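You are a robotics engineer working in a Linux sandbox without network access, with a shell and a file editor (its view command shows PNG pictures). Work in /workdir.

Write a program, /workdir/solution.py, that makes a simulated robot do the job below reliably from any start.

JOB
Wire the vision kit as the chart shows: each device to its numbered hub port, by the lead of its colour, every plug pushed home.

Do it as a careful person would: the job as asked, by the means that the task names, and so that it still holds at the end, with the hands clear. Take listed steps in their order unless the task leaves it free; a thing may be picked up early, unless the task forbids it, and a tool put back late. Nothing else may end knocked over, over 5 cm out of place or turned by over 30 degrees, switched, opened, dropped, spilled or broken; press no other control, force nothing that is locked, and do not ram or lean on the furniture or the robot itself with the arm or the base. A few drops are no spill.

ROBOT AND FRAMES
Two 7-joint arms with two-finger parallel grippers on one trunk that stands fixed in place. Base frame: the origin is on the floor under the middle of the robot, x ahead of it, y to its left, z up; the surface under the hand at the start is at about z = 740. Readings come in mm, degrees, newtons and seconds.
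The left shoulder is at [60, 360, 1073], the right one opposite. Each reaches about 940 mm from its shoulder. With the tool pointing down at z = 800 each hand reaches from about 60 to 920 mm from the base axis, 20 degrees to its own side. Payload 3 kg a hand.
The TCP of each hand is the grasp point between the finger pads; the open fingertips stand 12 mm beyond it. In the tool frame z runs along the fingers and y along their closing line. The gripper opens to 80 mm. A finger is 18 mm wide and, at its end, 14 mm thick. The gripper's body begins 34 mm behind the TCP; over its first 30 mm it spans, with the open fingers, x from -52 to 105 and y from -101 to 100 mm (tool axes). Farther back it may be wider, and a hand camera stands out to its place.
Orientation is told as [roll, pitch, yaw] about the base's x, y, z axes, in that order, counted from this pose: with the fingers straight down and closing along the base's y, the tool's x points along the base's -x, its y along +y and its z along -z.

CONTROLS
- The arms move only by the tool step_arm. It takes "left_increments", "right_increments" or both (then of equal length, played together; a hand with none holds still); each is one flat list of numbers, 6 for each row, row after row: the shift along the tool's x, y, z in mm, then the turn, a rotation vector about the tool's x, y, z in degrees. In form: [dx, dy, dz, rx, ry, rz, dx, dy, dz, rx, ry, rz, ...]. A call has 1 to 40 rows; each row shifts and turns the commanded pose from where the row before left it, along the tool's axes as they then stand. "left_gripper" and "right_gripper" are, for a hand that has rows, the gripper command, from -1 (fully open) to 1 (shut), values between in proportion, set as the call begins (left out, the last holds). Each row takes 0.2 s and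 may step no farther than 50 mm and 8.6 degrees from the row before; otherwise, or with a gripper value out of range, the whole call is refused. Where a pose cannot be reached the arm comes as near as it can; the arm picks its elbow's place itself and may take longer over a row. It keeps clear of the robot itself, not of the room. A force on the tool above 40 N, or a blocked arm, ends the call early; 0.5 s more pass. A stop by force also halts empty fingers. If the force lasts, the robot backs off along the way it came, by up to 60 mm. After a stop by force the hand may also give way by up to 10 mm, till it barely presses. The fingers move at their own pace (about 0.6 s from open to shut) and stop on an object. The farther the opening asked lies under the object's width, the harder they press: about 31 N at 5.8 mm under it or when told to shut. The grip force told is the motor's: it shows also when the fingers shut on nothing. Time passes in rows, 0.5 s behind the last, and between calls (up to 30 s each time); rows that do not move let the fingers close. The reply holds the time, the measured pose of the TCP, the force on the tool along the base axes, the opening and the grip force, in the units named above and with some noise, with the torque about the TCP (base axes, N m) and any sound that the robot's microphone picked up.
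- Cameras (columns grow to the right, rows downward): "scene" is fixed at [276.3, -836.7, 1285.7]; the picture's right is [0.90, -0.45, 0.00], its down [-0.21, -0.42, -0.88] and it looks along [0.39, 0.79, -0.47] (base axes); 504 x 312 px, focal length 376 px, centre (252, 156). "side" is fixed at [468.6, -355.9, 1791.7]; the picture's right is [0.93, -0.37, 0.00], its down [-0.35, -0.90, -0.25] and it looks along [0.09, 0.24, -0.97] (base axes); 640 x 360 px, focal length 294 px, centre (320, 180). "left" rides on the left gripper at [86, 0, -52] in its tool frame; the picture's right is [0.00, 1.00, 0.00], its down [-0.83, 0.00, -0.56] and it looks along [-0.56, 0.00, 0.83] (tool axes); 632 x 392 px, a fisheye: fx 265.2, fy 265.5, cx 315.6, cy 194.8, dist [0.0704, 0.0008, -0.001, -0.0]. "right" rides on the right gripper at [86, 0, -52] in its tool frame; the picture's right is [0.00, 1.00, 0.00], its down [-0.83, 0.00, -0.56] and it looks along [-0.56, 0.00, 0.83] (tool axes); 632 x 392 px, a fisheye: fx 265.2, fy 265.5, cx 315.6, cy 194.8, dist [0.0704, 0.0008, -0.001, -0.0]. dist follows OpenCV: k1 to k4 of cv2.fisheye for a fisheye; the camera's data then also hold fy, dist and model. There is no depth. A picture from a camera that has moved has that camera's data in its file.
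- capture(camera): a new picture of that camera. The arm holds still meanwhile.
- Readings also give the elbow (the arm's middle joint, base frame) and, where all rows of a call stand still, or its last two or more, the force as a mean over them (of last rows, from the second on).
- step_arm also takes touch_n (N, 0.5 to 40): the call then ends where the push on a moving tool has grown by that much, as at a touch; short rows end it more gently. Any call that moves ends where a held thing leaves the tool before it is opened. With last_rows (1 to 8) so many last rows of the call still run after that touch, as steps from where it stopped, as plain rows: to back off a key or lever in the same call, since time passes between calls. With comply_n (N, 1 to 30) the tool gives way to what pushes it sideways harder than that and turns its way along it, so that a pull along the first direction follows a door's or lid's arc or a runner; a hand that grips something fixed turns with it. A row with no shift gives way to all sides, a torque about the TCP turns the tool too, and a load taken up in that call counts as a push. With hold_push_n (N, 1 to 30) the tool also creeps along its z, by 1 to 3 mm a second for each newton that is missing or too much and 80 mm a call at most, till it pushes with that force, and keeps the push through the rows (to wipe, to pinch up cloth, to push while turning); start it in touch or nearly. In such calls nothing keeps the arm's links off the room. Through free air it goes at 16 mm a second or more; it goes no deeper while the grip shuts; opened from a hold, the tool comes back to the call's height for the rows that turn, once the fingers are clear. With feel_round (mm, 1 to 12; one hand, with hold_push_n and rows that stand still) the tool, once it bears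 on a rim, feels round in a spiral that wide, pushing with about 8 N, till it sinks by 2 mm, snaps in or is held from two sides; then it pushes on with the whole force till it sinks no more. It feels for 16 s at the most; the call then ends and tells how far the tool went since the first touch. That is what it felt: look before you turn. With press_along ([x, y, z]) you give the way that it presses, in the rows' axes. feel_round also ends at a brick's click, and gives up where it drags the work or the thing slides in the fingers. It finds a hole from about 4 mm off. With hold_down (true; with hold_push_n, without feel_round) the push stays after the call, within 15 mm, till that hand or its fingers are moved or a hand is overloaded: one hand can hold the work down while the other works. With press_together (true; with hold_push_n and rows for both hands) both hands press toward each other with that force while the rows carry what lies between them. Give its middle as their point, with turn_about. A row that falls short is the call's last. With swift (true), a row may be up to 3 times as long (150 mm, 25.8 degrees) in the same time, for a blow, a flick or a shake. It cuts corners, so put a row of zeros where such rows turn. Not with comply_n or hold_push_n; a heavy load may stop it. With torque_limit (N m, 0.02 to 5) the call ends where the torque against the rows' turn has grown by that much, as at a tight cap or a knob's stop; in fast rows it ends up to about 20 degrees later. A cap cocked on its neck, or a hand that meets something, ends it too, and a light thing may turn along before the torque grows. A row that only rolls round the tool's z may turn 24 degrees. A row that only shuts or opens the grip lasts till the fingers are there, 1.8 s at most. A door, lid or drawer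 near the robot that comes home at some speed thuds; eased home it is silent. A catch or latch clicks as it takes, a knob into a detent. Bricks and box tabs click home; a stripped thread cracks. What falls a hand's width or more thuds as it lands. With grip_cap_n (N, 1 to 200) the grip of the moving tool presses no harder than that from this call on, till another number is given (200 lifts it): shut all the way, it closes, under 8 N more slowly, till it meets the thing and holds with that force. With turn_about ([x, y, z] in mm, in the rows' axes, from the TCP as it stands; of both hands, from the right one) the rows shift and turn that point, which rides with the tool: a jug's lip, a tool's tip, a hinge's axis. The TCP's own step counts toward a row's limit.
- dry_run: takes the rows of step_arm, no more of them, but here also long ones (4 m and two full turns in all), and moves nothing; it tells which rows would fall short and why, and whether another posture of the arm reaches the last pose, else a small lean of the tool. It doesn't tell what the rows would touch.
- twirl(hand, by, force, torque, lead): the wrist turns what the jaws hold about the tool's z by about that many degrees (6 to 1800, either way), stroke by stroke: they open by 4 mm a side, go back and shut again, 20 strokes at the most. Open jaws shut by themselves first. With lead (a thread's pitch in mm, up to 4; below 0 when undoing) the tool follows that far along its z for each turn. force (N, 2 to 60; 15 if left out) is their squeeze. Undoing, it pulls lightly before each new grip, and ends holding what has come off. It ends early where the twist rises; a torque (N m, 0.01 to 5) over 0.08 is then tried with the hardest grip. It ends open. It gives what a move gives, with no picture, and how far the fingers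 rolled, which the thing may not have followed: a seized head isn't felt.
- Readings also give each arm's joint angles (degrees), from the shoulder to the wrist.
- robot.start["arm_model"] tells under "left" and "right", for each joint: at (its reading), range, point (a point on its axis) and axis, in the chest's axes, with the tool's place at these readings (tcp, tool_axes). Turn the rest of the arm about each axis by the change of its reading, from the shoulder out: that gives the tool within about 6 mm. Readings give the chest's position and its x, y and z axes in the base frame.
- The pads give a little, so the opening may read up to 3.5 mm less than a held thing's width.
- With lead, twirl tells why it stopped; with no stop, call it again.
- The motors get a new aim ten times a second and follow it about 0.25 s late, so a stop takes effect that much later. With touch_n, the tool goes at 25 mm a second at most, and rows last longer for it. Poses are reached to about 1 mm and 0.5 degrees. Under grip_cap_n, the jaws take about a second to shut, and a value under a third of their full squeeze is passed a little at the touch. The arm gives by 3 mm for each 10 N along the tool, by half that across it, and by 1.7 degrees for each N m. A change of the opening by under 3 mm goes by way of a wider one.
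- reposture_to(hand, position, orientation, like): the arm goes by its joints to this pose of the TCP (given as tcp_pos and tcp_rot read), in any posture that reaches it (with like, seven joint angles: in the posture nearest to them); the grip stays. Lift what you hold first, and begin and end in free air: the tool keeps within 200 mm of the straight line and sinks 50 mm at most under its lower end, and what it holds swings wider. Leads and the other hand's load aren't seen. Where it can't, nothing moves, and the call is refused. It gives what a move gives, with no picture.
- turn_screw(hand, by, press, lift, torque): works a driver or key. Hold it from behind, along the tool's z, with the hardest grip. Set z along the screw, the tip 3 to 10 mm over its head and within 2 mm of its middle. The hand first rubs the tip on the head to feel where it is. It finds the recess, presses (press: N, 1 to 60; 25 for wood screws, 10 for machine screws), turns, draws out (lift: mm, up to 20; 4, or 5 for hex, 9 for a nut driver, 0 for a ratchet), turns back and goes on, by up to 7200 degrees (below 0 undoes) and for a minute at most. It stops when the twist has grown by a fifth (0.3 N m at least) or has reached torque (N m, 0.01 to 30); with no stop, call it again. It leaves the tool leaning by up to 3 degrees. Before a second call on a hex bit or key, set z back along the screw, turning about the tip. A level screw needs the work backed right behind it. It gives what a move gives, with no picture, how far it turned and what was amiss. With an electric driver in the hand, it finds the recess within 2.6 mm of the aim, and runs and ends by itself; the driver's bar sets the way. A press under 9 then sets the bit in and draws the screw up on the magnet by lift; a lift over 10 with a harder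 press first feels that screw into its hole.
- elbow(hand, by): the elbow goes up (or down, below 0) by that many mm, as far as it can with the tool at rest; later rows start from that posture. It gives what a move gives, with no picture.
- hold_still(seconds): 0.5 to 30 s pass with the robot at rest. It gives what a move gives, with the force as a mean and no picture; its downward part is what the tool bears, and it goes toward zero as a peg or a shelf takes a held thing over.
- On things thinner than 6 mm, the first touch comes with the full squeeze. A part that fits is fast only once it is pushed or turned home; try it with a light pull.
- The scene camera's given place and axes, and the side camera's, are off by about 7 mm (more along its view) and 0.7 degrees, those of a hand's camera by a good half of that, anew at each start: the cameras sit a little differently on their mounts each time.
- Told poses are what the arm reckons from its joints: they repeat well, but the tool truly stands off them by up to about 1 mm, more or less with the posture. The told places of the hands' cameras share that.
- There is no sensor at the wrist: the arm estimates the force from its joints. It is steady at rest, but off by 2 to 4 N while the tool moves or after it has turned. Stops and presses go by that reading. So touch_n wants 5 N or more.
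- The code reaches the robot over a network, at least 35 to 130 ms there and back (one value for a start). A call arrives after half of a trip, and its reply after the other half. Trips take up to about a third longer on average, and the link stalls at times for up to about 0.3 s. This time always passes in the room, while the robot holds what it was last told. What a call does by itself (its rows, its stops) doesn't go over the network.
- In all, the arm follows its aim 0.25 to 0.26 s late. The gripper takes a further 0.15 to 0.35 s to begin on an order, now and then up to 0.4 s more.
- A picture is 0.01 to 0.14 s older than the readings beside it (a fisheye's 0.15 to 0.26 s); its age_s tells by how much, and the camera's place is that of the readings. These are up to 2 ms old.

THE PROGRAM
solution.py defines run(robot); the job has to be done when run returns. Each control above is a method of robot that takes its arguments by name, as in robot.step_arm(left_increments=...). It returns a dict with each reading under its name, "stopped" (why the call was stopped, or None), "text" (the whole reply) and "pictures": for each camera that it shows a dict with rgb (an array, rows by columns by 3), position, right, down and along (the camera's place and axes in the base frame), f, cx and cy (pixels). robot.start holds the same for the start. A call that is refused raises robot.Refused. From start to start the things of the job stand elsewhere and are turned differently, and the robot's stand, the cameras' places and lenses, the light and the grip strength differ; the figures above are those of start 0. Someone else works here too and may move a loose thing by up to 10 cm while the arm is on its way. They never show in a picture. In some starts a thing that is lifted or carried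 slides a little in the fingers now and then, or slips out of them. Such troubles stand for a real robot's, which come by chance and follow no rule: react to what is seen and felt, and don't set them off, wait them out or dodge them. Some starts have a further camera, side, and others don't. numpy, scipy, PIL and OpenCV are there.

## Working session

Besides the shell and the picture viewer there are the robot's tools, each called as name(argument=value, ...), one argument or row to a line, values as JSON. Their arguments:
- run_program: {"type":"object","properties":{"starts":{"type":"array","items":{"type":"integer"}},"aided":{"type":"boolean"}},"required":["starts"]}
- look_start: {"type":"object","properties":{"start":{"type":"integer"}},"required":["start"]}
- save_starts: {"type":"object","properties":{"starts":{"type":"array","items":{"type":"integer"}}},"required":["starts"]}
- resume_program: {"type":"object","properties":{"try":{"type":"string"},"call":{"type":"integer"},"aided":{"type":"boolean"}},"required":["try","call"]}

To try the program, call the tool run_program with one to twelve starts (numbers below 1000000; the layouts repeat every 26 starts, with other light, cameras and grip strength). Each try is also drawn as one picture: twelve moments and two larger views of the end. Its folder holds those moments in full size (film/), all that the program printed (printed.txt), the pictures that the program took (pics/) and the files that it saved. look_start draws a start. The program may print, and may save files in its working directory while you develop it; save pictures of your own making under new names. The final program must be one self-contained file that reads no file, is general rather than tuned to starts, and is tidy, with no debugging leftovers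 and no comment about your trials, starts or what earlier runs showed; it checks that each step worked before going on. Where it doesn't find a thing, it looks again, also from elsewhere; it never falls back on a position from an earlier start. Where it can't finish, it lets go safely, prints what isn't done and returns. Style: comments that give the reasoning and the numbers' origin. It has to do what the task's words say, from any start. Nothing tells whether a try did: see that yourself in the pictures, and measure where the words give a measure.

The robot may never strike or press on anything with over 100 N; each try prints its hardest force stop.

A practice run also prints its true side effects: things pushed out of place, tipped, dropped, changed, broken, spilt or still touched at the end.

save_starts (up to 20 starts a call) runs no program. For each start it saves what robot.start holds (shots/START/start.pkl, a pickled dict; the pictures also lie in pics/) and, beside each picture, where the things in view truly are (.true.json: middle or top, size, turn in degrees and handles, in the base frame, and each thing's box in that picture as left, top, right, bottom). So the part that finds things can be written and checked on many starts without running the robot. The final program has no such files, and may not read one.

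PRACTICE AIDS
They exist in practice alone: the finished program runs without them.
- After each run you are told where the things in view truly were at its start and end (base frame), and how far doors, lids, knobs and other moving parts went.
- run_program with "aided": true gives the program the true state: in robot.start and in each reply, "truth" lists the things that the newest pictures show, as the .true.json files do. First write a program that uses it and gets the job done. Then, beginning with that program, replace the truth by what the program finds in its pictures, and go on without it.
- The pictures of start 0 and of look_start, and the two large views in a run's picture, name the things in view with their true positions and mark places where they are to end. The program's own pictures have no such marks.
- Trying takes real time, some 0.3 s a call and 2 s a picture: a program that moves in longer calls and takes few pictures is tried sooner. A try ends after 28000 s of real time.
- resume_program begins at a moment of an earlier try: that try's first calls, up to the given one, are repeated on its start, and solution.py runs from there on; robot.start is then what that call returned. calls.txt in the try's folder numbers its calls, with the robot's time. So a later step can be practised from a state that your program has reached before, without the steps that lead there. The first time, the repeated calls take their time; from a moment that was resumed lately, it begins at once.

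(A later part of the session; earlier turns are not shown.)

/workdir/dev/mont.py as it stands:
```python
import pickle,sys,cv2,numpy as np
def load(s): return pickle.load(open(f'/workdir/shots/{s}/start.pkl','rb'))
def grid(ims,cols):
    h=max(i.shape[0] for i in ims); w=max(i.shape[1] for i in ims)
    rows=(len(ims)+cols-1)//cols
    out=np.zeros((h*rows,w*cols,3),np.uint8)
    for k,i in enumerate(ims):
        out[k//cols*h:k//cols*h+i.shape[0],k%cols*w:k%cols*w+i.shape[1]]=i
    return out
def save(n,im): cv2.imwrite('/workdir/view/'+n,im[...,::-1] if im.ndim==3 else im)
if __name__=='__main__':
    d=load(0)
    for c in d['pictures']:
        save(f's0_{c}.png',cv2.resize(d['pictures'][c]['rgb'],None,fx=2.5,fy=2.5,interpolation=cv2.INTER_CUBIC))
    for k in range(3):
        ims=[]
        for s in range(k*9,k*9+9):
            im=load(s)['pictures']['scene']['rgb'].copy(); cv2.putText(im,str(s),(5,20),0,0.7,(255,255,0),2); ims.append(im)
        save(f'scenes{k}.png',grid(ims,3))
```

View /workdir/runs/037_start646002/film.png

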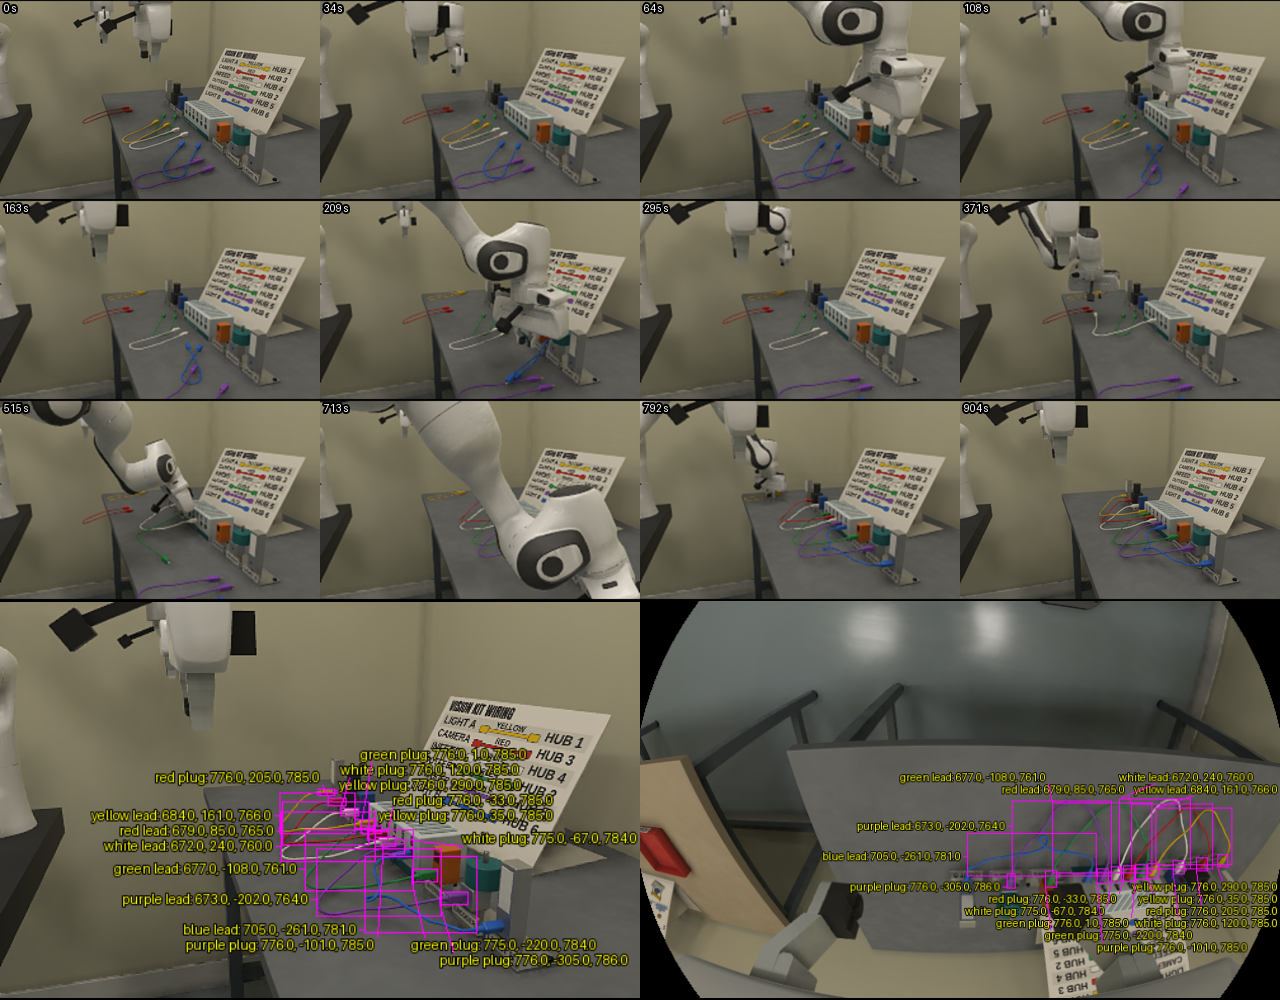

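```bash
cd /workdir/dev; cat src/10_head.py src/20_view.py
```

```text
"""Wire the vision kit as its chart shows.

The program finds the row of devices, calibrates both hand cameras, and reads the chart against
the devices' name plates. It lays the two outermost devices' leads out of the way, and then wires
from the hub outward. Each round it looks at one lead, chooses one action (plug in, or else bring
the plug to where the fingers can take it) and checks the outcome by the grip's width, the plug's
snap and the next pictures. At the end it looks at all twelve sockets again.

Lengths are in mm, angles in degrees. All planning is in the kit's frame: the origin lies on the
table under the middle of the hub's face, x points into the sockets, y to the left and z up.
Sizes of the kit and the leads were measured in calibrated pictures; those of the hand come from
the robot's description and from pictures of one hand taken by the other.
"""
import itertools
from collections import defaultdict, namedtuple
from functools import cached_property

import cv2
import numpy as np
from scipy import ndimage
from scipy.optimize import least_squares, linear_sum_assignment
from scipy.spatial import cKDTree
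from scipy.spatial.transform import Rotation

# --------------------------------------------------------------------------------------------
# The things
# --------------------------------------------------------------------------------------------

TABLE_Z = 740.0        # as the task tells it; refined from the sockets' height
BENCH_DEPTH = 285.0    # table top in front of the kit
SOCKET_Z = 45.0
# The hub and the devices are screwed down in one row, which is located as a whole.
DEVICES = {"LIGHT A": 340.0, "CAMERA": 255.0, "INFEED": 170.0,
           "OUTFEED": -170.0, "ENCODER": -255.0, "LIGHT B": -340.0}
PORTS = {f"HUB {n}": 34.0 * (3.5 - n) for n in range(1, 7)}
SOCKETS = {**DEVICES, **PORTS}    # name: y

# A plug's own frame sits in the middle of its square body, with x toward the pin.
PLUG_HALF = np.array([13.0, 6.5, 6.5])
PIN_LENGTH = 9.5
BOOT_END = -24.0
CORD_RADIUS = 2.2
CORD_LENGTH = 360.0

# Hue and saturation once a picture is balanced so that the table is grey.
TINTS = {"red": (4, 0.75), "yellow": (47, 0.79), "green": (136, 0.60), "blue": (218, 0.75),
         "purple": (275, 0.51), "orange": (23, 0.80), "teal": (180, 0.58)}
COLOURS = ("red", "yellow", "green", "blue", "purple", "white")


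def box(x, y, z):
    """An axis-parallel box as its low and high corner, from three ranges."""
    return np.sort(np.array([x, y, z], float), axis=1).T


def kit_parts():
    """The fixed kit as (box, colours of lead that cannot be told from that part)."""
    # Each part of a device: its x range, half its width, its z range, and those colours.
    light = [((-1, 24), 15, (28, 123), {"white"})]
    bodies = {
        "LIGHT A": light,
        "LIGHT B": light,
        "CAMERA": [((0, 42), 21, (28, 77), set()), ((6, 38), 8, (77, 123), set()),
                   ((9, 35), 16, (77, 123), set())],
        "INFEED": [((0, 34), 12, (28, 82), {"blue", "red", "purple"})],
        "OUTFEED": [((0, 34), 12, (28, 82), {"red", "yellow"})],
        "ENCODER": [((0, 45), 15, (28, 58), {"white"}), ((2, 56), 27, (58, 88), set()),
                    ((25, 33), 4, (88, 108), {"white"})]}
    stand = [((-1, 61), 37, (0, 4), {"white"}), ((43, 55), 34, (4, 8), {"white"}),
             ((0, 4), 33, (0, 28), {"white"}), ((4, 26), 13, (0, 28), {"white"})]
    parts = [(box((0, 88), (-109, 109), (0, 16)), set()),
             (box((0, 88), (-109, 109), (16, 79)), {"white"}),
             (box((6, 88), (-132, 132), (0, 8)), {"white"})]
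    for name, y in DEVICES.items():
        parts += [(box(x, (y - half, y + half), z), alike)
                  for x, half, z, alike in stand + bodies[name]]
    return parts


PLUG_BOX = box((BOOT_END, PLUG_HALF[0] + PIN_LENGTH), (-7, 7), (-7, 7))
KIT_PARTS = kit_parts()
KIT_BOXES = np.array([part for part, _ in KIT_PARTS])

# The hand, in tool axes. First the outline that the camera sees of a shut finger's rubber pad.
PAD_EDGES = np.array([[(8.8, 2.5, 9.5), (8.8, 9.5, 9.5)], [(8.8, 9.7, 9.5), (8.8, 9.8, -5.8)],
                      [(8.8, 8.8, -5.8), (-8.8, 8.8, -5.8)], [(-8.8, 8.5, -5.8), (-8.8, 2, -5.8)]])
PAD_BACK, FINGERTIP = -5.8, 12.0
HAND_BOXES = np.array([
    box((-20, 20), (-102, 102), (-110, -34)),     # gripper body
    box((-52, -20), (-18, 18), (-78, -41)),       # block opposite the camera
    box((-46, 46), (-60, 60), (-190, -95)),       # flange
    box((20, 80), (-6, 6), (-92, -64)),           # camera bracket
    box((73, 107), (-13, 13), (-76, -55)),        # camera, a cube standing on its edge
    box((84, 96), (-13, 13), (-55, -45))])
FULL_OPENING = 80.0


def finger_boxes(opening):
    """Both fingers at this opening: the 14 mm tip, then the shank, which widens to 26 mm."""
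    half = opening / 2
    steps = [(9, 0, 14.5, (PAD_BACK, FINGERTIP)), (9.5, 7, 20, (-13, PAD_BACK)),
             (11, 10, 26, (-36, -13))]
    return np.array([box((-x, x), (side * (half + inner), side * (half + outer)), z)
                     for x, inner, outer, z in steps for side in (-1, 1)])


class Trouble(Exception):
    """The job cannot go on."""


# --------------------------------------------------------------------------------------------
# Geometry
# --------------------------------------------------------------------------------------------

X, Y, Z = np.eye(3)


def turn(vector):
    """Rotation matrix of a rotation vector."""
    return cv2.Rodrigues(np.radians(np.asarray(vector, float)))[0]


def wrap(angle):
    return (angle + 180.0) % 360.0 - 180.0


def heading(vector):
    return np.degrees(np.arctan2(vector[..., 1], vector[..., 0]))


def length(vector):
    return np.linalg.norm(vector, axis=-1)


def unit(vector):
    return vector / (length(vector)[..., None] + 1e-9)


def lattice(*ranges):
    """All combinations of the ranges' values, one in each row."""
    return np.stack(np.meshgrid(*ranges, indexing="ij"), -1).reshape(-1, len(ranges)).astype(float)


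class Pose:
    """A frame given by its origin and its axes (columns) in an outer frame."""

    def __init__(self, at=(0, 0, 0), axes=np.eye(3)):
        self.at = np.array(at, float)
        self.axes = np.array(axes, float)

    def __matmul__(self, inner):
        return Pose(self.outer(inner.at), self.axes @ inner.axes)

    def outer(self, points):
        return np.asarray(points) @ self.axes.T + self.at

    def inner(self, points):
        return (np.asarray(points) - self.at) @ self.axes

    def inverse(self):
        return Pose(self.inner(np.zeros(3)), self.axes.T)

    def shifted(self, by):
        return Pose(self.at + by, self.axes)

    def at_height(self, z):
        return self.shifted((z - self.at[2]) * Z)

    def turn_to(self, other):
        return Rotation.from_matrix(self.axes.T @ other.axes).as_rotvec(degrees=True)

    def steps_to(self, other, shift, angle):
        """Poses on the straight way to the other one, at most so many mm and degrees apart."""
        way, spin = other.at - self.at, self.turn_to(other)
        count = max(1, int(np.ceil(max(length(way) / shift, length(spin) / angle))))
        return [Pose(self.at + way * k / count, self.axes @ turn(spin * k / count))
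                for k in range(1, count + 1)]


def tool_pose(at, yaw=0.0, tilt=0.0):
    """The tool with its camera behind it, facing `yaw`, its fingers swung forward by `tilt`."""
    return Pose(at, turn(yaw * Z) @ turn(-tilt * Y) @ np.diag([-1.0, 1.0, -1.0]))


def seat_of(socket):
    """The middle of a plug that is pushed home."""
    return np.array([-PLUG_HALF[0], SOCKETS[socket], SOCKET_Z])


def ray_span(origin, rays, bounds):
    """Where rays enter and leave boxes; a ray misses if it would leave before it enters."""
    rays = np.where(np.abs(rays) < 1e-6, 1e-6, rays)
    low, high = (bounds[..., 0, :] - origin) / rays, (bounds[..., 1, :] - origin) / rays
    return np.minimum(low, high).max(-1), np.maximum(low, high).min(-1)


def grown(boxes, margin):
    return boxes + np.array([[-margin], [margin]])


def gap(pose, boxes, fixed):
    """The least gap between boxes that ride with the pose and fixed ones (separating axes)."""
    own = pose.axes.T
    axes = np.concatenate([np.eye(3), own, unit(np.cross(np.eye(3)[:, None], own)).reshape(9, 3)])
    apart = np.abs((pose.outer(boxes.mean(1)) @ axes.T)[:, None] - fixed.mean(1) @ axes.T)
    own_sizes = np.ptp(boxes, axis=1) @ np.abs(own @ axes.T)
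    fixed_sizes = np.ptp(fixed, axis=1) @ np.abs(axes.T)
    return (apart - (own_sizes[:, None] + fixed_sizes) / 2).max(-1).min()


# --------------------------------------------------------------------------------------------
# Pictures
# --------------------------------------------------------------------------------------------

# The rims of a unit cube's faces, in short pieces because a fisheye bends straight lines.
SQUARE = np.transpose([np.interp(np.arange(32) / 8, range(5), side)
                       for side in ([0, 1, 1, 0, 0], [0, 0, 1, 1, 0])])
CUBE_FACES = np.array([np.insert(SQUARE, axis, end, 1) for axis in range(3) for end in (0, 1)])


class Lens:
    """OpenCV's fisheye model."""

    def __init__(self, picture):
        self.focal = np.array([picture["f"], picture["fy"]])
        self.centre = np.array([picture["cx"], picture["cy"]])
        self.series = np.append(np.asarray(picture["dist"])[::-1], 1.0)
        rows, columns = picture["rgb"].shape[:2]
        flat = (np.stack(np.meshgrid(range(columns), range(rows)), -1) - self.centre) / self.focal
        bent = angle = length(flat)[..., None]
        for _ in range(15):
            angle = bent / np.polyval(self.series, angle ** 2)
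        self.rays = np.concatenate([unit(flat) * np.sin(angle), np.cos(angle)], -1)
        self.rays = self.rays.astype(np.float32)
        # The image circle is as wide as the picture; its rim is blurred.
        self.unlit = bent[..., 0] * self.focal[0] > columns / 2 - 8

    def project(self, points):
        angle = np.arctan2(length(points[..., :2]), points[..., 2])[..., None]
        bent = angle * np.polyval(self.series, np.minimum(angle, 1.5) ** 2)
        return self.centre + self.focal * bent * unit(points[..., :2])


def sample(image, pixels, outside=0.0):
    """Interpolated values of a one-channel image at (column, row) places."""
    return ndimage.map_coordinates(np.asarray(image, np.float32), [pixels[..., 1], pixels[..., 0]],
                                   order=1, cval=outside)


def blur(image, sigma):
    return cv2.GaussianBlur(np.asarray(image, np.float32), (0, 0), sigma)


def widened(mask, pixels):
    disc = cv2.getStructuringElement(cv2.MORPH_ELLIPSE, (2 * pixels + 1,) * 2)
    return cv2.dilate(mask.astype(np.uint8), disc) > 0


def blobs(mask, least):
    """The connected patches of at least so many pixels, largest first, as (column, row) lists."""
    count, labels, stats, _ = cv2.connectedComponentsWithStats(mask.astype(np.uint8))
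    areas = stats[:, cv2.CC_STAT_AREA]
    return [np.argwhere(labels == k)[:, ::-1]
            for k in sorted(range(1, count), key=lambda k: -areas[k]) if areas[k] >= least]


# depth: pixels within the lead's outline (negative outside); blind: where it could be unseen.
Evidence = namedtuple("Evidence", "depth blind")


class View:
    """One picture of a hand's camera."""

    def __init__(self, hand, picture):
        self.hand, self.lens = hand, hand.lens
        self.rgb = np.asarray(picture["rgb"], np.uint8)
        self.told_camera = Pose(picture["position"], np.transpose(
            [picture["right"], picture["down"], picture["along"]]))
        self.told_tool = hand.told_pose()
        self.opening = hand.opening()
        self.evidences = {}

    @property
    def camera(self):
        return self.hand.kit.inverse() @ self.told_camera @ self.hand.mount

    @property
    def tool(self):
        return self.hand.kit.inverse() @ self.told_tool

    def project(self, points):
        return self.lens.project(self.camera.inner(points))

    def pixel_size(self, points):
        return length(points - self.camera.at) / self.lens.focal[0]

    def rays(self, pixels):
        return self.lens.rays[pixels[..., 1], pixels[..., 0]] @ self.camera.axes.T

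    def at_height(self, pixels, z):
        """Where the pixels' rays come down to that height (very far off if they don't)."""
        rays, origin = self.rays(pixels), self.camera.at
        return origin + rays * ((z - origin[2]) / np.minimum(rays[..., 2], -1e-3))[..., None]

    def flattened(self, origin, right, down, size):
        """The brightness over a plane; right and down are one pixel's steps."""
        places = lattice(range(size[1]), range(size[0])) @ np.array([down, right]) + origin
        return sample(self.brightness, self.project(places)).reshape(size[::-1])

    def outline(self, boxes, frame=Pose()):
        """The pixels that these boxes, given in that frame, cover."""
        mask = np.zeros(self.rgb.shape[:2], np.uint8)
        for low, high in boxes:
            for face in self.project(frame.outer(low + CUBE_FACES * (high - low))):
                cv2.fillPoly(mask, [np.int32(face.round())], 1)
        return mask > 0

    @cached_property
    def brightness(self):
        return self.rgb.max(2).astype(np.float32)

    @cached_property
    def hidden(self):
        """Pixels that show the hand itself, or nothing."""
        boxes = [*grown(finger_boxes(self.opening), 0.5), grown(HAND_BOXES[0], 3)]
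        return self.outline(boxes, self.tool) | self.lens.unlit

    @cached_property
    def kit_outlines(self):
        """For each colour, the pixels where the kit looks like it; under None, the whole kit."""
        return {key: self.outline([grown(bounds, 1.5) for bounds, alike in KIT_PARTS
                                   if key is None or key in alike]) for key in (None, *COLOURS)}

    @cached_property
    def hsv(self):
        """Hue, saturation and value, with the table in front of the kit as neutral grey."""
        pixels = np.argwhere(~self.hidden)[::23, ::-1]
        x, y, _ = self.at_height(pixels, 0.0).T
        pixels = pixels[(x < -20) & (x > 15 - BENCH_DEPTH) & (np.abs(y) < 550)]
        if len(pixels) > 500:
            self.hand.grey = np.median(self.rgb[pixels[:, 1], pixels[:, 0]], axis=0) + 0.5
        return cv2.cvtColor(blur(self.rgb / self.hand.grey, 0.6), cv2.COLOR_RGB2HSV)

    def tinted(self, tint):
        """Pixels of that hue with a good half of its saturation."""
        hue, saturation = TINTS[tint]
        spread = 11 if hue < 60 else 20    # red, orange and yellow lie close together
        h, s, v = cv2.split(self.hsv)
        return ((np.abs(wrap(h - hue)) < spread) & (s > 0.56 * saturation) & (s * v > 0.14)
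                & ~self.lens.unlit)

    @cached_property
    def leads(self):
        """The pixels of each lead. White is what is far brighter than the table around it."""
        _, saturation, value = cv2.split(self.hsv)
        masks = {}
        for colour in TINTS.keys() & COLOURS:
            # Blur spreads a strong colour; a third of its strength still keeps the shaded sides.
            strength = saturation * value * self.tinted(colour)
            masks[colour] = strength > cv2.dilate(strength, np.ones((7, 7))) / 3
        plain = ~widened(np.any(list(masks.values()), axis=0), 1) & ~self.hidden
        table = open_table = (plain & ~self.kit_outlines[None])[::4, ::4]
        coarse = value[::4, ::4]
        for _ in range(3):
            level = (blur(coarse * table, 6) + 1e-3) / (blur(table, 6) + 1e-3)
            table = open_table & (coarse < 1.25 * level)
        # The white lead is about 2.1 times as bright as the table, its shaded sides 1.2 times.
        glow = value / cv2.resize(level, value.shape[::-1]) * (plain & (saturation < 0.27))
        masks["white"] = (glow > 1.2) & widened(glow > 1.45, 3)
        return {colour: masks[colour] & ~self.kit_outlines[colour] for colour in COLOURS}

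    def shows_hooked(self, colour):
        """Whether that lead hangs on a finger.

        So near the camera a cord is 12 pixels wide, and it crosses a finger of 35.
        """
        return any(self.hidden[blob[:, 1], blob[:, 0]].sum() > 280
                   for blob in blobs(self.leads[colour], 1200))

    def evidence(self, colour):
        """What the picture tells of one lead."""
        if colour not in self.evidences:
            own = self.leads[colour]
            others = np.any([mask for key, mask in self.leads.items() if key != colour], axis=0)
            blind = (widened(others, 2) | self.hidden | self.kit_outlines[colour]) & ~own
            inside, outside = (cv2.distanceTransform(np.uint8(mask), cv2.DIST_L2, 5)
                               for mask in (own, ~own))
            depth = blur(np.where(own, inside - 0.5, 0.5 - np.minimum(outside, 99)), 0.6)
            self.evidences[colour] = Evidence(depth, blind.astype(np.float32))
        return self.evidences[colour]

    def depth_in(self, colour, points):
        """How many mm the points seem to lie within the lead's outline; NaN if it can't be told."""
        evidence, pixels = self.evidence(colour), self.project(points)
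        depth = sample(evidence.depth, pixels) * self.pixel_size(points)
        behind_kit = (points[..., 0] > 0) & (sample(self.kit_outlines[None], pixels) > 0.5)
        blind = (sample(evidence.blind, pixels, 1.0) > 0.5) | (behind_kit & (depth < 0))
        return np.where(blind, np.nan, depth)
```

```bash
cd /workdir/dev; cat src/30_hand.py src/40_kit.py src/50_chart.py
```

```text
# --------------------------------------------------------------------------------------------
# Moving a hand
# --------------------------------------------------------------------------------------------

ROW_TIME = 0.2
STILL_ROW = [0.0] * 6
TRAVEL_Z = 170.0    # with the TCP this high the hand clears the whole kit
PUSH_N = 20.0       # ample for a plug, and half of what stops the arm


class Hand:
    """One arm with its gripper and camera. Its methods take and give poses in the kit's frame."""

    def __init__(self, robot, name, kit):
        self.robot, self.name = robot, name
        self.side = 1 if name == "left" else -1
        self.reply = robot.start
        self.lens = Lens(robot.start["pictures"][name])
        self.shoulder = np.add(robot.start["chest position"],
                               robot.start["arm_model"][name]["point"][0])
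        self.kit = kit        # as this arm reckons it, which takes up the arm's own error
        self.mount = Pose()   # the true camera in the frame of the told one
        self.grey = np.full(3, 90.0)
        self.jolted = False   # whether this hand may have loosened a seated plug

    def reading(self, key):
        return np.array(self.reply[f"{self.name}_{key}"], float)

    def told_pose(self):
        """The tool's pose in the base frame."""
        spin = Rotation.from_euler("xyz", self.reading("tcp_rot"), degrees=True).as_matrix()
        return Pose(self.reading("tcp_pos"), spin @ tool_pose(np.zeros(3)).axes)

    def pose(self):
        return self.kit.inverse() @ self.told_pose()

    def opening(self):
        return float(self.reading("gripper_width"))

    def holds(self, plug):
        """Whether the shut fingers stand as wide as a plug, or else a cord.

        A plug measures 13 mm over its sides and 18 over its edges; the pads give 1 to 2 mm.
        """
        return 10.5 < self.opening() < 18 if plug else 1.5 < self.opening() < 6.5

    def heard(self, sound):
        return sound in str(self.reply.get("heard", ""))

    def reaches(self, pose):
        """Whether the arm gets there with some slack in its elbow and its last joint.

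        By the arm's model the wrist lies 207 mm behind the TCP and 88 mm to the side, at most
        719 mm from the shoulder, and the last joint turns 119 degrees outward, 209 inward.
        """
        x, y, z = (self.kit @ pose).inner(self.shoulder) + 207 * Z
        outward = self.side * np.degrees(np.arctan2(y, x))
        return np.hypot(np.hypot(x, y) - 88, z) < 708 and -150 < outward < 108

    def play(self, rows, opening=None, **options):
        """Send rows, 40 at a time. True if they all ran."""
        if opening is not None:
            options[f"{self.name}_gripper"] = float(1 - 2 * opening / FULL_OPENING)
        for first in range(0, len(rows), 40):
            options[f"{self.name}_increments"] = np.ravel(rows[first:first + 40]).tolist()
            self.reply = self.robot.step_arm(**options)
            self.jolted |= self.heard("pop")
            if self.reply["stopped"]:
                return False
        return True

    def move(self, *poses, speed=200.0, rest=0, **options):
        """Go through the poses on straight lines, then stand for `rest` rows. True if there.

        The rows count from the measured pose, so a short last move takes out the arm's offset.
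        """
        rows, last = [], self.pose()
        for pose in poses:
            for step in last.steps_to(pose, speed * ROW_TIME, 8.0):
                rows.append([*last.inner(step.at), *last.turn_to(step)])
                last = step
        ran = self.play(rows + [STILL_ROW] * rest, **options)
        reached = self.pose()
        return ran and length(reached.at - last.at) < 6 and length(reached.turn_to(last)) < 3

    def grip(self, opening):
        """Set the fingers. They may take 0.75 s to begin, so wait till they stand."""
        self.play([STILL_ROW] * 3, opening)
        if abs(self.opening() - opening) > 2 and self.reading("finger_force") < 10:
            self.play([STILL_ROW] * 3, opening)

    def push(self, rows, **options):
        """Press toward the sockets for so many rows."""
        self.play([STILL_ROW] * rows, hold_push_n=PUSH_N,
                  press_along=self.pose().axes[0].tolist(), **options)

    def unwind(self):
        """Bring the elbow back up and the wrist back behind the hand; they drift with use."""
        joints = self.reading("joint angles")
        if abs(joints[2]) < 30 and abs(joints[4]) < 30:
            return
        bearing = -self.side * heading(self.told_pose().at - self.shoulder)
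        like = [bearing, 30, 0, 100, 0, 50, bearing + self.side * self.reading("tcp_rot")[2]]
        try:
            self.reply = self.robot.reposture_to(
                hand=self.name, position=self.reading("tcp_pos").tolist(),
                orientation=self.reading("tcp_rot").tolist(), like=[float(a) for a in like])
        except self.robot.Refused:
            pass    # nothing moved; it is tried again after the next scan

    def look(self):
        return View(self, self.robot.capture(camera=self.name)["pictures"][self.name])

    def look_from(self, *poses, **options):
        """Move, and stand for two rows: a picture is up to 0.26 s older than its told pose."""
        self.move(*poses, rest=2, **options)
        return self.look()

    def rise(self):
        if self.pose().at[2] < TRAVEL_Z - 5:
            self.move(self.pose().at_height(TRAVEL_Z))

    def park(self):
        """Rise, and stand before the own shoulder, out of the other arm's way."""
        spot = self.kit.inverse() @ tool_pose(self.shoulder + [380, self.side * 50, -10])
        if length(self.pose().at - spot.at) > 10:
            self.rise()
            self.move(spot, speed=240)



# --------------------------------------------------------------------------------------------
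# Finding the kit and calibrating the cameras
# --------------------------------------------------------------------------------------------

def locate_kit(views):
    """The kit's frame, to about 1 cm, in the frame that the views use. None if it isn't seen.

    The outfeed sensor is the only orange thing; the row is turned and shifted about it till
    the blue sensor, the hub's teal stripe and the encoder's teal drum fall into place too.
    """
    sensor = lattice((8, 26), (-7, 7), (40, 72))
    marks = [("orange", sensor + DEVICES["OUTFEED"] * Y), ("blue", sensor + DEVICES["INFEED"] * Y),
             ("teal", lattice([0], np.linspace(-100, 100, 11), [8])),
             ("teal", lattice((15, 43), (-14, 14), [74]) + DEVICES["ENCODER"] * Y)]
    maps = [{tint: blur(view.tinted(tint), 2) for tint, _ in marks} for view in views]
    shifts = lattice(np.arange(-24, 25, 3), np.arange(-18, 19, 3), [0])
    best, best_score = None, 0.5
    for seer in views:
        for patch in blobs(seer.tinted("orange"), 30)[:3]:
            spot = seer.at_height(patch.mean(0).astype(int), 60.0)
            for yaw in np.arange(-60, 60.1, 1.0):
                axes = turn(yaw * Z)
                origins = spot - axes @ [17, DEVICES["OUTFEED"], 60] + shifts
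                places = [(tint, origins[:, None] + points @ axes.T) for tint, points in marks]
                hits = np.array([[sample(tints[tint], view.project(points)).mean(1)
                                  for view, tints in zip(views, maps)] for tint, points in places])
                scores = (hits.max(1) + hits.mean(1)).mean(0) / 2
                if scores.max() > best_score:
                    best, best_score = Pose(origins[scores.argmax()], axes), scores.max()
    return best


def pad_edges(opening):
    """Points on the four straight edges that outline each pad, and each edge's direction."""
    points, along = [], []
    for side, edge in itertools.product((1, -1), PAD_EDGES):
        first, last = (edge + opening / 2 * Y) * [1, side, 1]
        for share in np.linspace(0.2, 0.8, 7):
            points.append(first + share * (last - first))
            along.append(side * unit(last - first))
    return np.array(points), np.array(along)


def find_pads(views):
    """Where the black pads' edges lie in pictures taken at one opening.

    Returns the edge points in the told camera's frame, their pixels and the outward normals.
    """
    view = views[0]
    # The pads stay while the background changes, so the brightest of all views isolates them.
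    image = np.log(blur(np.max([v.brightness for v in views], axis=0), 0.7) + 8)
    to_camera = view.told_camera.inverse() @ view.told_tool
    points, along = pad_edges(view.opening)
    ahead, points = to_camera.outer(points + along), to_camera.outer(points)
    normals = unit(view.lens.project(ahead) - view.lens.project(points)) @ [[0, -1], [1, 0]]
    shifts = lattice(np.arange(-12, 12.1, 0.8), np.arange(-12, 12.1, 0.8), np.arange(-20, 21, 2))
    pixels = view.lens.project(points - shifts[:, None])
    contrast = sample(image, pixels + 2 * normals) - sample(image, pixels - 2 * normals)
    pixels = pixels[np.minimum(contrast, 0.6).mean(1).argmax()]
    offsets = np.arange(-3.5, 3.6, 0.25)
    profiles = np.exp(sample(image, pixels[:, None] + offsets[:, None] * normals[:, None]))
    rise = np.maximum(np.gradient(profiles, axis=1), 0) ** 2 + 1e-9
    return points, pixels + normals * (rise @ offsets / rise.sum(1))[:, None], normals


def find_socket(view, socket, within):
    """The pixel of an empty socket's middle, looked for within so many mm; None if not seen."""
    scale = 3    # pixels per mm
    centre = np.array([0, SOCKETS[socket], SOCKET_Z])
    if unit(centre - view.camera.at)[0] < 0.6:
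        return None
    # A black hole of 3 mm radius in a metal rim; the hub's ports have a dark ring around that.
    reach, shades = (11, [0, 0.6, 0.2, 1]) if socket in PORTS else (6, [0, 1, 0.8, 0.8])
    radius = np.hypot(*np.mgrid[(slice(-reach * scale, reach * scale + 1),) * 2]) / scale
    pattern = blur(np.take(shades, np.digitize(radius, [3, 4, 8.5])), 0.5 * scale)
    half = within + reach
    face = view.flattened(centre + half * (Y + Z), -Y / scale, -Z / scale,
                          (2 * half * scale + 1,) * 2)
    match = cv2.matchTemplate(face, pattern, cv2.TM_CCOEFF_NORMED)
    fine = cv2.resize(match, None, fx=5, fy=5, interpolation=cv2.INTER_CUBIC)
    _, score, _, peak = cv2.minMaxLoc(blur(fine, 3))
    right, down = (np.array(peak) - 2) / 5 / scale - within
    return view.project(centre - right * Y - down * Z) if score > 0.7 else None


def calibrate(hand, views):
    """Fit the camera's mount and the kit's frame to the pads and the sockets. True if they fit.

    The pads tie the camera to the fingers; the sockets, seen from several places, fix its
    angles and the kit's place.
    """
    pad_points, pad_pixels, normals = find_pads(views)
    for within in (14, 4):
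        seen = [(view, [0, SOCKETS[socket], SOCKET_Z], pixel)
                for view in views for socket in SOCKETS
                if (pixel := find_socket(view, socket, within)) is not None]
        if len(seen) < 8:
            return False

        def frames(v, kit=hand.kit):
            return Pose(v[:3], turn(v[3:6])), kit @ Pose(v[6:9], turn([v[9], 0, v[10]]))

        def errors(v):
            mount, kit = frames(v)
            sockets = [hand.lens.project((view.told_camera @ mount).inner(kit.outer(at))) - pixel
                       for view, at, pixel in seen]
            pads = ((hand.lens.project(mount.inner(pad_points)) - pad_pixels) * normals).sum(1)
            # The mount's angles are off by about 0.4 degrees, and the table is level.
            return np.concatenate([*sockets, pads, v[3:6], 3 * v[9:10]])

        fit = least_squares(errors, np.zeros(11), loss="soft_l1", f_scale=0.4)
        hand.mount, hand.kit = frames(fit.x)
    sockets, pads = np.split(np.abs(fit.fun[:-4]), [2 * len(seen)])
    log("calibrated", hand.name, len(seen), fit.x[:6], hand.kit.at, Pose().turn_to(hand.kit), np.median(sockets), np.median(pads))  #DEV
    return np.median(sockets) < 0.5 and np.median(pads) < 0.5


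# --------------------------------------------------------------------------------------------
# Reading the chart
# --------------------------------------------------------------------------------------------

# The chart's type is a bold Helvetica. OpenCV's letters are near enough once they have its
# widths, but its digits are not, so they are given as strokes: x, y pairs, 100 high.
LETTER_WIDTHS = {" ": 20, "I": 20, "L": 68, "F": 70, "E": 76, "T": 78, "A": 92, "O": 95, "M": 96}
DIGIT_STROKES = {
    "1": (10, 24, 36, 8, 36, 92, 8, 92, 62, 92),
    "2": (9, 27, 15, 14, 33, 8, 51, 13, 57, 28, 48, 46, 18, 72, 8, 92, 60, 92),
    "3": (9, 22, 33, 8, 50, 13, 55, 30, 30, 48, 50, 54, 58, 70, 51, 87, 30, 92, 8, 76),
    "4": (48, 92, 48, 8, 6, 72, 62, 72),
    "5": (57, 8, 15, 8, 11, 48, 33, 39, 52, 47, 58, 66, 51, 85, 30, 92, 8, 78),
    "6": (55, 19, 38, 8, 19, 14, 9, 48, 14, 80, 34, 92, 53, 84, 58, 66, 52, 48, 36, 43, 12, 56)}


def printed(text):
    """The text as the chart would print it."""
    line = []
    for character in text:
        if character in DIGIT_STROKES:
            stroke = np.int32(DIGIT_STROKES[character]).reshape(-1, 2)
            glyph = cv2.polylines(np.zeros((100, 67), np.uint8), [stroke], False, 1, 17)
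        else:
            glyph = cv2.putText(np.zeros((160, 160), np.uint8), character, (20, 120),
                                cv2.FONT_HERSHEY_SIMPLEX, 4, 1, 17)
            left, top, width, height = cv2.boundingRect(glyph)
            glyph = cv2.resize(glyph[top:top + height + 1, left:left + width + 1],
                               (LETTER_WIDTHS.get(character, 83), 100))
        line += [glyph, np.zeros((100, 13), np.uint8)]
    return np.hstack(line)


def lettering(ink):
    """A line of print, cut to its ink and brought to one size."""
    def extent(profile, share):
        inked = np.flatnonzero(profile >= share * profile.max())
        return slice(inked[0], inked[-1] + 1)

    ink = ink[extent(ink.mean(1), 0.4)]
    ink = ink[:, extent(ink.max(0), 0.55)]
    return cv2.resize(ink.astype(np.float32), (100, 20), interpolation=cv2.INTER_AREA)


def read_words(fields, words):
    """Which of the words each field of dark print shows, and how well they match (up to 1).

    The match is 0 if two fields could about as well be read the other way round.
    """
    def likeness(line, model):
        # The last character counts as much as the whole: only it tells HUB 3 from HUB 5.
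        return np.mean([cv2.matchTemplate(np.pad(line, 2)[:, first:], model[:, first:],
                                          cv2.TM_CCOEFF_NORMED).max() for first in (0, 80)])

    lines = [lettering(np.clip(0.88 - field / (np.percentile(field, 85) + 1), 0, 1))
             for field in fields]
    models = [blur(lettering(printed(word)), 1) for word in words]
    match = np.array([[likeness(line, model) for model in models] for line in lines])
    order = linear_sum_assignment(-match)[1]
    chosen = np.diag(match[:, order])
    loss = chosen[:, None] - match[:, order]
    margin = (loss + loss.T + np.eye(len(words))).min()
    if chosen.mean() > 0.65: log("read", order, chosen.mean(), margin)  #DEV
    return [words[k] for k in order], chosen.mean() * (margin > 0.08)


def read_plates(views):
    """{name on a plate: the socket above that plate}, or None if they can't be read."""
    fields = []
    for y in DEVICES.values():
        view = min(views, key=lambda view, y=y: length(view.camera.at - y * Y))
        # The print is 56 mm wide and runs from 10 to 22 mm above the table.
        fields.append(view.flattened(np.array([0, y + 30, 23.5]), -Y / 4, -Z / 4, (240, 60)))
    names, match = read_words(fields, list(DEVICES))
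    return dict(zip(names, DEVICES)) if match > 0.55 else None


def chart_bars(view):
    """Both ends of each coloured lead drawn on the chart, top one first.

    They are given on an upright plane 1 mm before the camera, where straight lines are straight.
    """
    bars = {}
    for colour in COLOURS:
        if colour not in TINTS:
            continue
        for patch in blobs(widened(view.tinted(colour), 2), 150):
            rays = view.rays(patch[view.tinted(colour)[patch[:, 1], patch[:, 0]]])
            flat = rays[:, 1:] / np.maximum(rays[:, :1], 0.1)
            _, (long, wide), (along, _) = np.linalg.svd(flat - flat.mean(0), full_matrices=False)
            behind_kit = view.at_height(patch, 0.0)[:, 0].min() > 120
            if behind_kit and long > 6 * wide and abs(along[0]) > 0.8:
                along = along * np.sign(-along[0])
                ends = np.percentile((flat - flat.mean(0)) @ along, [1, 99])
                bars[colour] = flat.mean(0) + ends[:, None] * along
                break
    return dict(sorted(bars.items(), key=lambda bar: -bar[1][:, 1].mean()))


def read_chart(view):
    """{colour: (device, port)} as the chart shows it, or None if it can't be read here.

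    Each row holds a device's name, a drawn lead and a port. The five coloured leads give the
    chart's perspective; the white one has no tint, so its row is tried in every place.
    """
    bars = chart_bars(view)
    if len(bars) < len(COLOURS) - 1:
        return None
    best, best_match = None, 0.7
    for white_row in range(len(COLOURS)):
        colours = list(bars)
        colours.insert(white_row, "white")
        ends = [(end, colours.index(colour)) for colour in bars for end in (0.0, 1.0)]
        warp, _ = cv2.findHomography(np.array(ends), np.concatenate(list(bars.values())))
        if warp is None:
            continue

        def column(left, right, warp=warp):
            """Every row's field between these places, counted in lengths of the drawn lead."""
            for row in range(len(COLOURS)):
                grid = np.meshgrid(np.arange(left, right, 0.004), row + np.arange(-0.62, 0.3, 0.02))
                rays = np.insert(cv2.perspectiveTransform(np.dstack(grid), warp), 0, 1, 2)
                yield sample(view.brightness, view.project(view.camera.at + rays))

        if white_row == 2: view.fields = list(column(-0.85, -0.04)) + list(column(1.04, 1.68))  #DEV
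        devices, device_match = read_words(column(-0.85, -0.04), list(DEVICES))
        ports, port_match = read_words(column(1.04, 1.68), list(PORTS))
        if min(device_match, port_match) > best_match:
            best = dict(zip(colours, zip(devices, ports)))
            best_match = min(device_match, port_match)
    return best
```

```bash
cd /workdir/dev; cat pic.py; ls ../runs/037_start646002/pics | tail -30
```

```text
import sys,pickle,glob,cv2,numpy as np
from mont import grid
def pics(run):
    st,rec=pickle.load(open(f'/workdir/runs/{run}/rec.pkl','rb'))
    fs=sorted(glob.glob(f'/workdir/runs/{run}/pics/*.png'),key=lambda f:int(f.split('/')[-1].split('_')[0]))
    idx=[i+1 for i,r in enumerate(rec) if r[0]=='capture']
    return dict(zip(idx,fs[len(fs)-len(idx):]))
if __name__=='__main__':
    ims=[]
    for a in sys.argv[1:]:
        run,lo,hi=a.split(':')
        for i,f in pics(run).items():
            if int(lo)<=i<=int(hi):
                im=cv2.resize(cv2.imread(f),(632,392)); im=cv2.convertScaleAbs(im,alpha=1.4); cv2.putText(im,f'{run} {i}',(5,20),0,.6,(255,255,255)); ims.append(cv2.resize(im,None,fx=.8,fy=.8,interpolation=cv2.INTER_AREA))
    cv2.imwrite('/workdir/view/a.png',grid(ims,min(3,len(ims))))
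556_left.json
556_left.png
558_left.json
558_left.png
560_left.json
560_left.png
571_left.json
571_left.png
573_left.json
573_left.png
575_left.json
575_left.png
578_left.json
578_left.png
580_left.json
580_left.png
583_left.json
583_left.png
586_right.json
586_right.png
588_right.json
588_right.png
590_right.json
590_right.png
593_right.json
593_right.png
595_right.json
595_right.png
597_right.json
597_right.png
```

```bash
cd /workdir/dev; cat src/60_leads.py
```

```text
# --------------------------------------------------------------------------------------------
# Seeing the leads
# --------------------------------------------------------------------------------------------

# A plug as three convex pieces: the body with its 1.5 mm bevels, the boot, and the cord's start.
BODY_CORNERS = np.vstack([signs * (PLUG_HALF - 1.5 + 1.5 * np.eye(3))
                          for signs in itertools.product((-1, 1), repeat=3)])
RING = np.array([turn(angle * X) @ Y for angle in range(0, 360, 30)])
PLUG_PIECES = [BODY_CORNERS, np.concatenate([5 * RING - 12 * X, 3 * RING + BOOT_END * X]),
               np.concatenate([CORD_RADIUS * RING + x * X for x in (-15, -45)])]
# Points well inside a plug, and just outside it.
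PLUG_CORE = np.concatenate([lattice(range(-10, 11, 4), (-4, 4), [0]),
                            lattice(range(-31, -14, 2), [0], [0])])
PLUG_HALO = np.concatenate([lattice((-8, 0, 8), (-12, 12), [0]), lattice([20], (-5, 0, 5), [0]),
                            lattice((-28, -23), (-8, 8), [0]), [[26, 0, 0]]])

# pose: where the plug lies; cord: the way its cord runs from the boot, a point every 5 mm.
Plug = namedtuple("Plug", "pose cord")


def plug_pose(at, yaw, pitch=0.0):
    return Pose(at, turn(yaw * Z) @ turn(-pitch * Y))


def seated_plug(socket):
    return Plug(Pose(seat_of(socket)), None)


def depths_in(views, colour, points):
    return np.array([view.depth_in(colour, points) for view in views])


def centre_line(views, colour):
    """Points along the middle of a lead, and its radius at each.

    Each pixel on the middle of its outline is followed along its ray to the height at which
    the other views see the lead's middle too.
    """
    heights = np.arange(CORD_RADIUS, 75, 1.5)
    found = [np.zeros((0, 4))]
    for view in views:
        depth = view.evidence(colour).depth
        crest = (depth > 0.6) & (cv2.morphologyEx(depth, cv2.MORPH_TOPHAT, np.ones((3, 3))) > 0.3)
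        pixels = np.argwhere(crest)[::2, ::-1]
        if len(pixels) == 0:
            continue
        points = np.stack([view.at_height(pixels, z) for z in heights], 1)
        radii = depth[pixels[:, 1], pixels[:, 0]][:, None] * view.pixel_size(points)
        seen = depths_in([other for other in views if other is not view], colour, points)
        misses = np.nan_to_num(np.clip(np.minimum(radii, 6.5) - seen, 0, 8), nan=1.2).mean(0)
        # What no other view confirms is taken to lie on the table, as most of a lead does.
        misses[:, 1:] += 9 * np.isnan(seen).all(0)[:, 1:]
        best = np.arange(len(pixels)), (misses + 0.015 * heights).argmin(1)
        found.append(np.column_stack([points[best], radii[best]])[misses[best] < 2])
    found = np.concatenate(found)
    x, y, _, radius = found.T
    # The chart, with its drawn leads, stands behind the middle of the row.
    found = found[(x > -BENCH_DEPTH) & (x < np.where(np.abs(y) < 330, 88, 200)) & (np.abs(y) < 630)
                  & (radius < 14)]
    return found[:, :3], found[:, 3]


def plug_likeness(views, colour, places, axes):
    """How much a plug with these axes is seen at each place: 1 at best, about 0.3 on a cord."""
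    def filled(points):
        seen = depths_in(views, colour, places[:, None] + points @ axes.T)
        return np.nan_to_num(np.clip(np.fmin.reduce(seen) / 2 + 0.5, 0, 1), nan=0.5).mean(1)

    return 2 * filled(PLUG_CORE) - filled(PLUG_HALO) - 1


def outside_plug(view, pose, pixels):
    """How many mm the pixels lie outside the outline of a plug at that pose."""
    distances = []
    for piece in PLUG_PIECES:
        corners = view.project(pose.outer(piece))
        hull = corners[cv2.convexHull(np.float32(corners), returnPoints=False)[:, 0]]
        outward = unit(np.roll(hull, -1, 0) - hull) @ [[0, -1], [1, 0]]
        distances.append((pixels @ outward.T - (hull * outward).sum(1)).max(1))
    return np.min(distances, axis=0) * view.pixel_size(pose.at)


def fit_plug(views, colour, pose):
    """Shift and turn a plug till its outline lies on the lead's edge in all views."""
    edges = []
    for view in views:
        depth, blind = view.evidence(colour)
        pixels = np.argwhere((np.abs(depth) < 0.6) & ~widened(blind, 1))[:, ::-1]
        pixels = pixels[length(pixels - view.project(pose.at)) * view.pixel_size(pose.at) < 28]
        edges.append((view, pixels, depth[pixels[:, 1], pixels[:, 0]] * view.pixel_size(pose.at)))

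    def errors(v, lying):
        # v[5] takes up an outline that is seen a little too wide or too narrow all round.
        misses = [outside_plug(view, plug_pose(v[:3], *v[3:5]), pixels) + depth - v[5]
                  for view, pixels, depth in edges]
        flat = np.repeat([0.5 * (v[2] - lying), 0.1 * v[4]], 40) if lying else [0.1 * v[4]]
        return np.concatenate([*misses, flat, [0.1 * (v[2] - pose.at[2]), 2 * v[5]]])

    def fitted(guess, tolerance, lying=None):
        return least_squares(errors, guess, args=[lying], loss="cauchy", f_scale=tolerance,
                             x_scale=[1, 1, 2, 5, 8, 0.5], max_nfev=12, ftol=2e-3).x

    v = fitted([*pose.at, heading(pose.axes[:, 0]), 0, 0], 1.5)
    # The shaded foot of a plug is often missed, which makes it seem up to 5 mm too high.
    lying = None
    for z in (PLUG_HALF[2], SOCKET_Z):
        if -9 < v[2] - z < 6 and abs(v[4]) < 10:
            lying, v[2], v[4] = z, z, 0
    v = fitted(v, 0.8, lying)
    return plug_pose(v[:3], *v[3:5])


def follow_cord(points, pose):
    """The cord behind a plug, as far as it can be followed; it may be hidden for 25 mm."""
    cord, way, unseen = [pose.outer(BOOT_END * X)], -pose.axes[:, 0], 0
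    # Heights are measured less well than places, so they count less.
    squash = np.array([1, 1, 0.3])
    while unseen <= 5 and len(cord) < CORD_LENGTH / 5:
        ahead = cord[-1] + 5 * way
        near = points[length((points - ahead) * squash) < 4 + unseen]
        unseen = 0 if len(near) else unseen + 1
        if len(near):
            aside = np.median(near, axis=0) - ahead
            ahead = ahead + aside - (aside @ way) * way
        cord.append(ahead)
        way = unit(way + unit((cord[-1] - cord[max(len(cord) - 3, 0)]) * squash))
    return np.array(cord[:len(cord) - unseen])


class Lead:
    """One lead as a few views show it."""

    def __init__(self, views, colour):
        self.views, self.colour = views, colour
        self.points, self.radii = centre_line(views, colour)

    @cached_property
    def bits(self):
        """The points with their radii. A lead gives a dense line; lone points are mismatches."""
        dense = cKDTree(self.points).query_ball_point(self.points, 6, return_length=True) > 3
        return np.column_stack([self.points, np.clip(self.radii, CORD_RADIUS, PLUG_HALF[1])])[dense]

    def lies_under(self, colour):
        """Whether most views show that other lead running over this one's cord."""
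        if not self.plugs:
            return False
        cord = np.concatenate([np.linspace(plug.cord[:-1], plug.cord[1:], 6).reshape(-1, 3)
                               for plug in self.plugs])
        return (depths_in(self.views, colour, cord) > 1).any(1).mean() > 0.5

    def fills(self, socket):
        """Whether a plug of this lead sticks in that socket, or the views can't tell."""
        depths = depths_in(self.views, self.colour, seat_of(socket) + PLUG_CORE)
        log("    fills", socket, np.mean(depths < -2), np.mean(depths > 0)) if np.mean(depths < -2) > 0.05 or np.mean(depths > 0) < 0.3 else 0  #DEV
        return np.sum(depths < -2) <= np.sum(depths > 0) / 2

    @cached_property
    def plugs(self):
        """The plugs that lie about loose: at most two."""
        seats = np.array([seat_of(socket) for socket in SOCKETS])
        thick = self.points[np.argsort(-self.radii)[:np.sum(self.radii > 4.8)]]
        thick = thick[length(thick[:, None] - seats).min(1) > 22]
        nudges = lattice((-8, -4, 0, 4, 8), (-3, 0, 3), [0])
        found = []
        while len(thick):
            group = length((thick - thick[0]) * [1, 1, 0.5]) < 12
            spot, thick = np.median(thick[group], axis=0), thick[~group]
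            tries = []
            for yaw in range(0, 360, 15):
                pose = plug_pose(spot, yaw)
                scores = plug_likeness(self.views, self.colour, pose.outer(nudges), pose.axes)
                tries.append((scores.max(), pose @ Pose(nudges[scores.argmax()])))
            score, pose = max(tries, key=lambda tried: tried[0])
            if score > 0.25:
                pose = fit_plug(self.views, self.colour, pose)
                score, = plug_likeness(self.views, self.colour, pose.at[None], pose.axes)
                found.append((score, pose))
                thick = thick[(np.abs(pose.inner(thick)) > PLUG_HALF + [6, 0, 10]).any(1)]
        plugs = []
        for score, pose in sorted(found, key=lambda tried: -tried[0]):
            new = all(length(pose.at - plug.pose.at) > 11 for plug in plugs)
            if score > 0.5 and new and length(pose.at - seats).min() > 15:
                plugs.append(Plug(pose, follow_cord(self.points, pose)))
        log("   ", self.colour, [(round(float(s), 2), *p.at.round().astype(int).tolist(), round(float(heading(p.axes[:, 0]))), round(float(57 * p.axes[2, 0]))) for s, p in found], [len(p.cord) * 5 for p in plugs])  #DEV
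        return plugs[:2]
```

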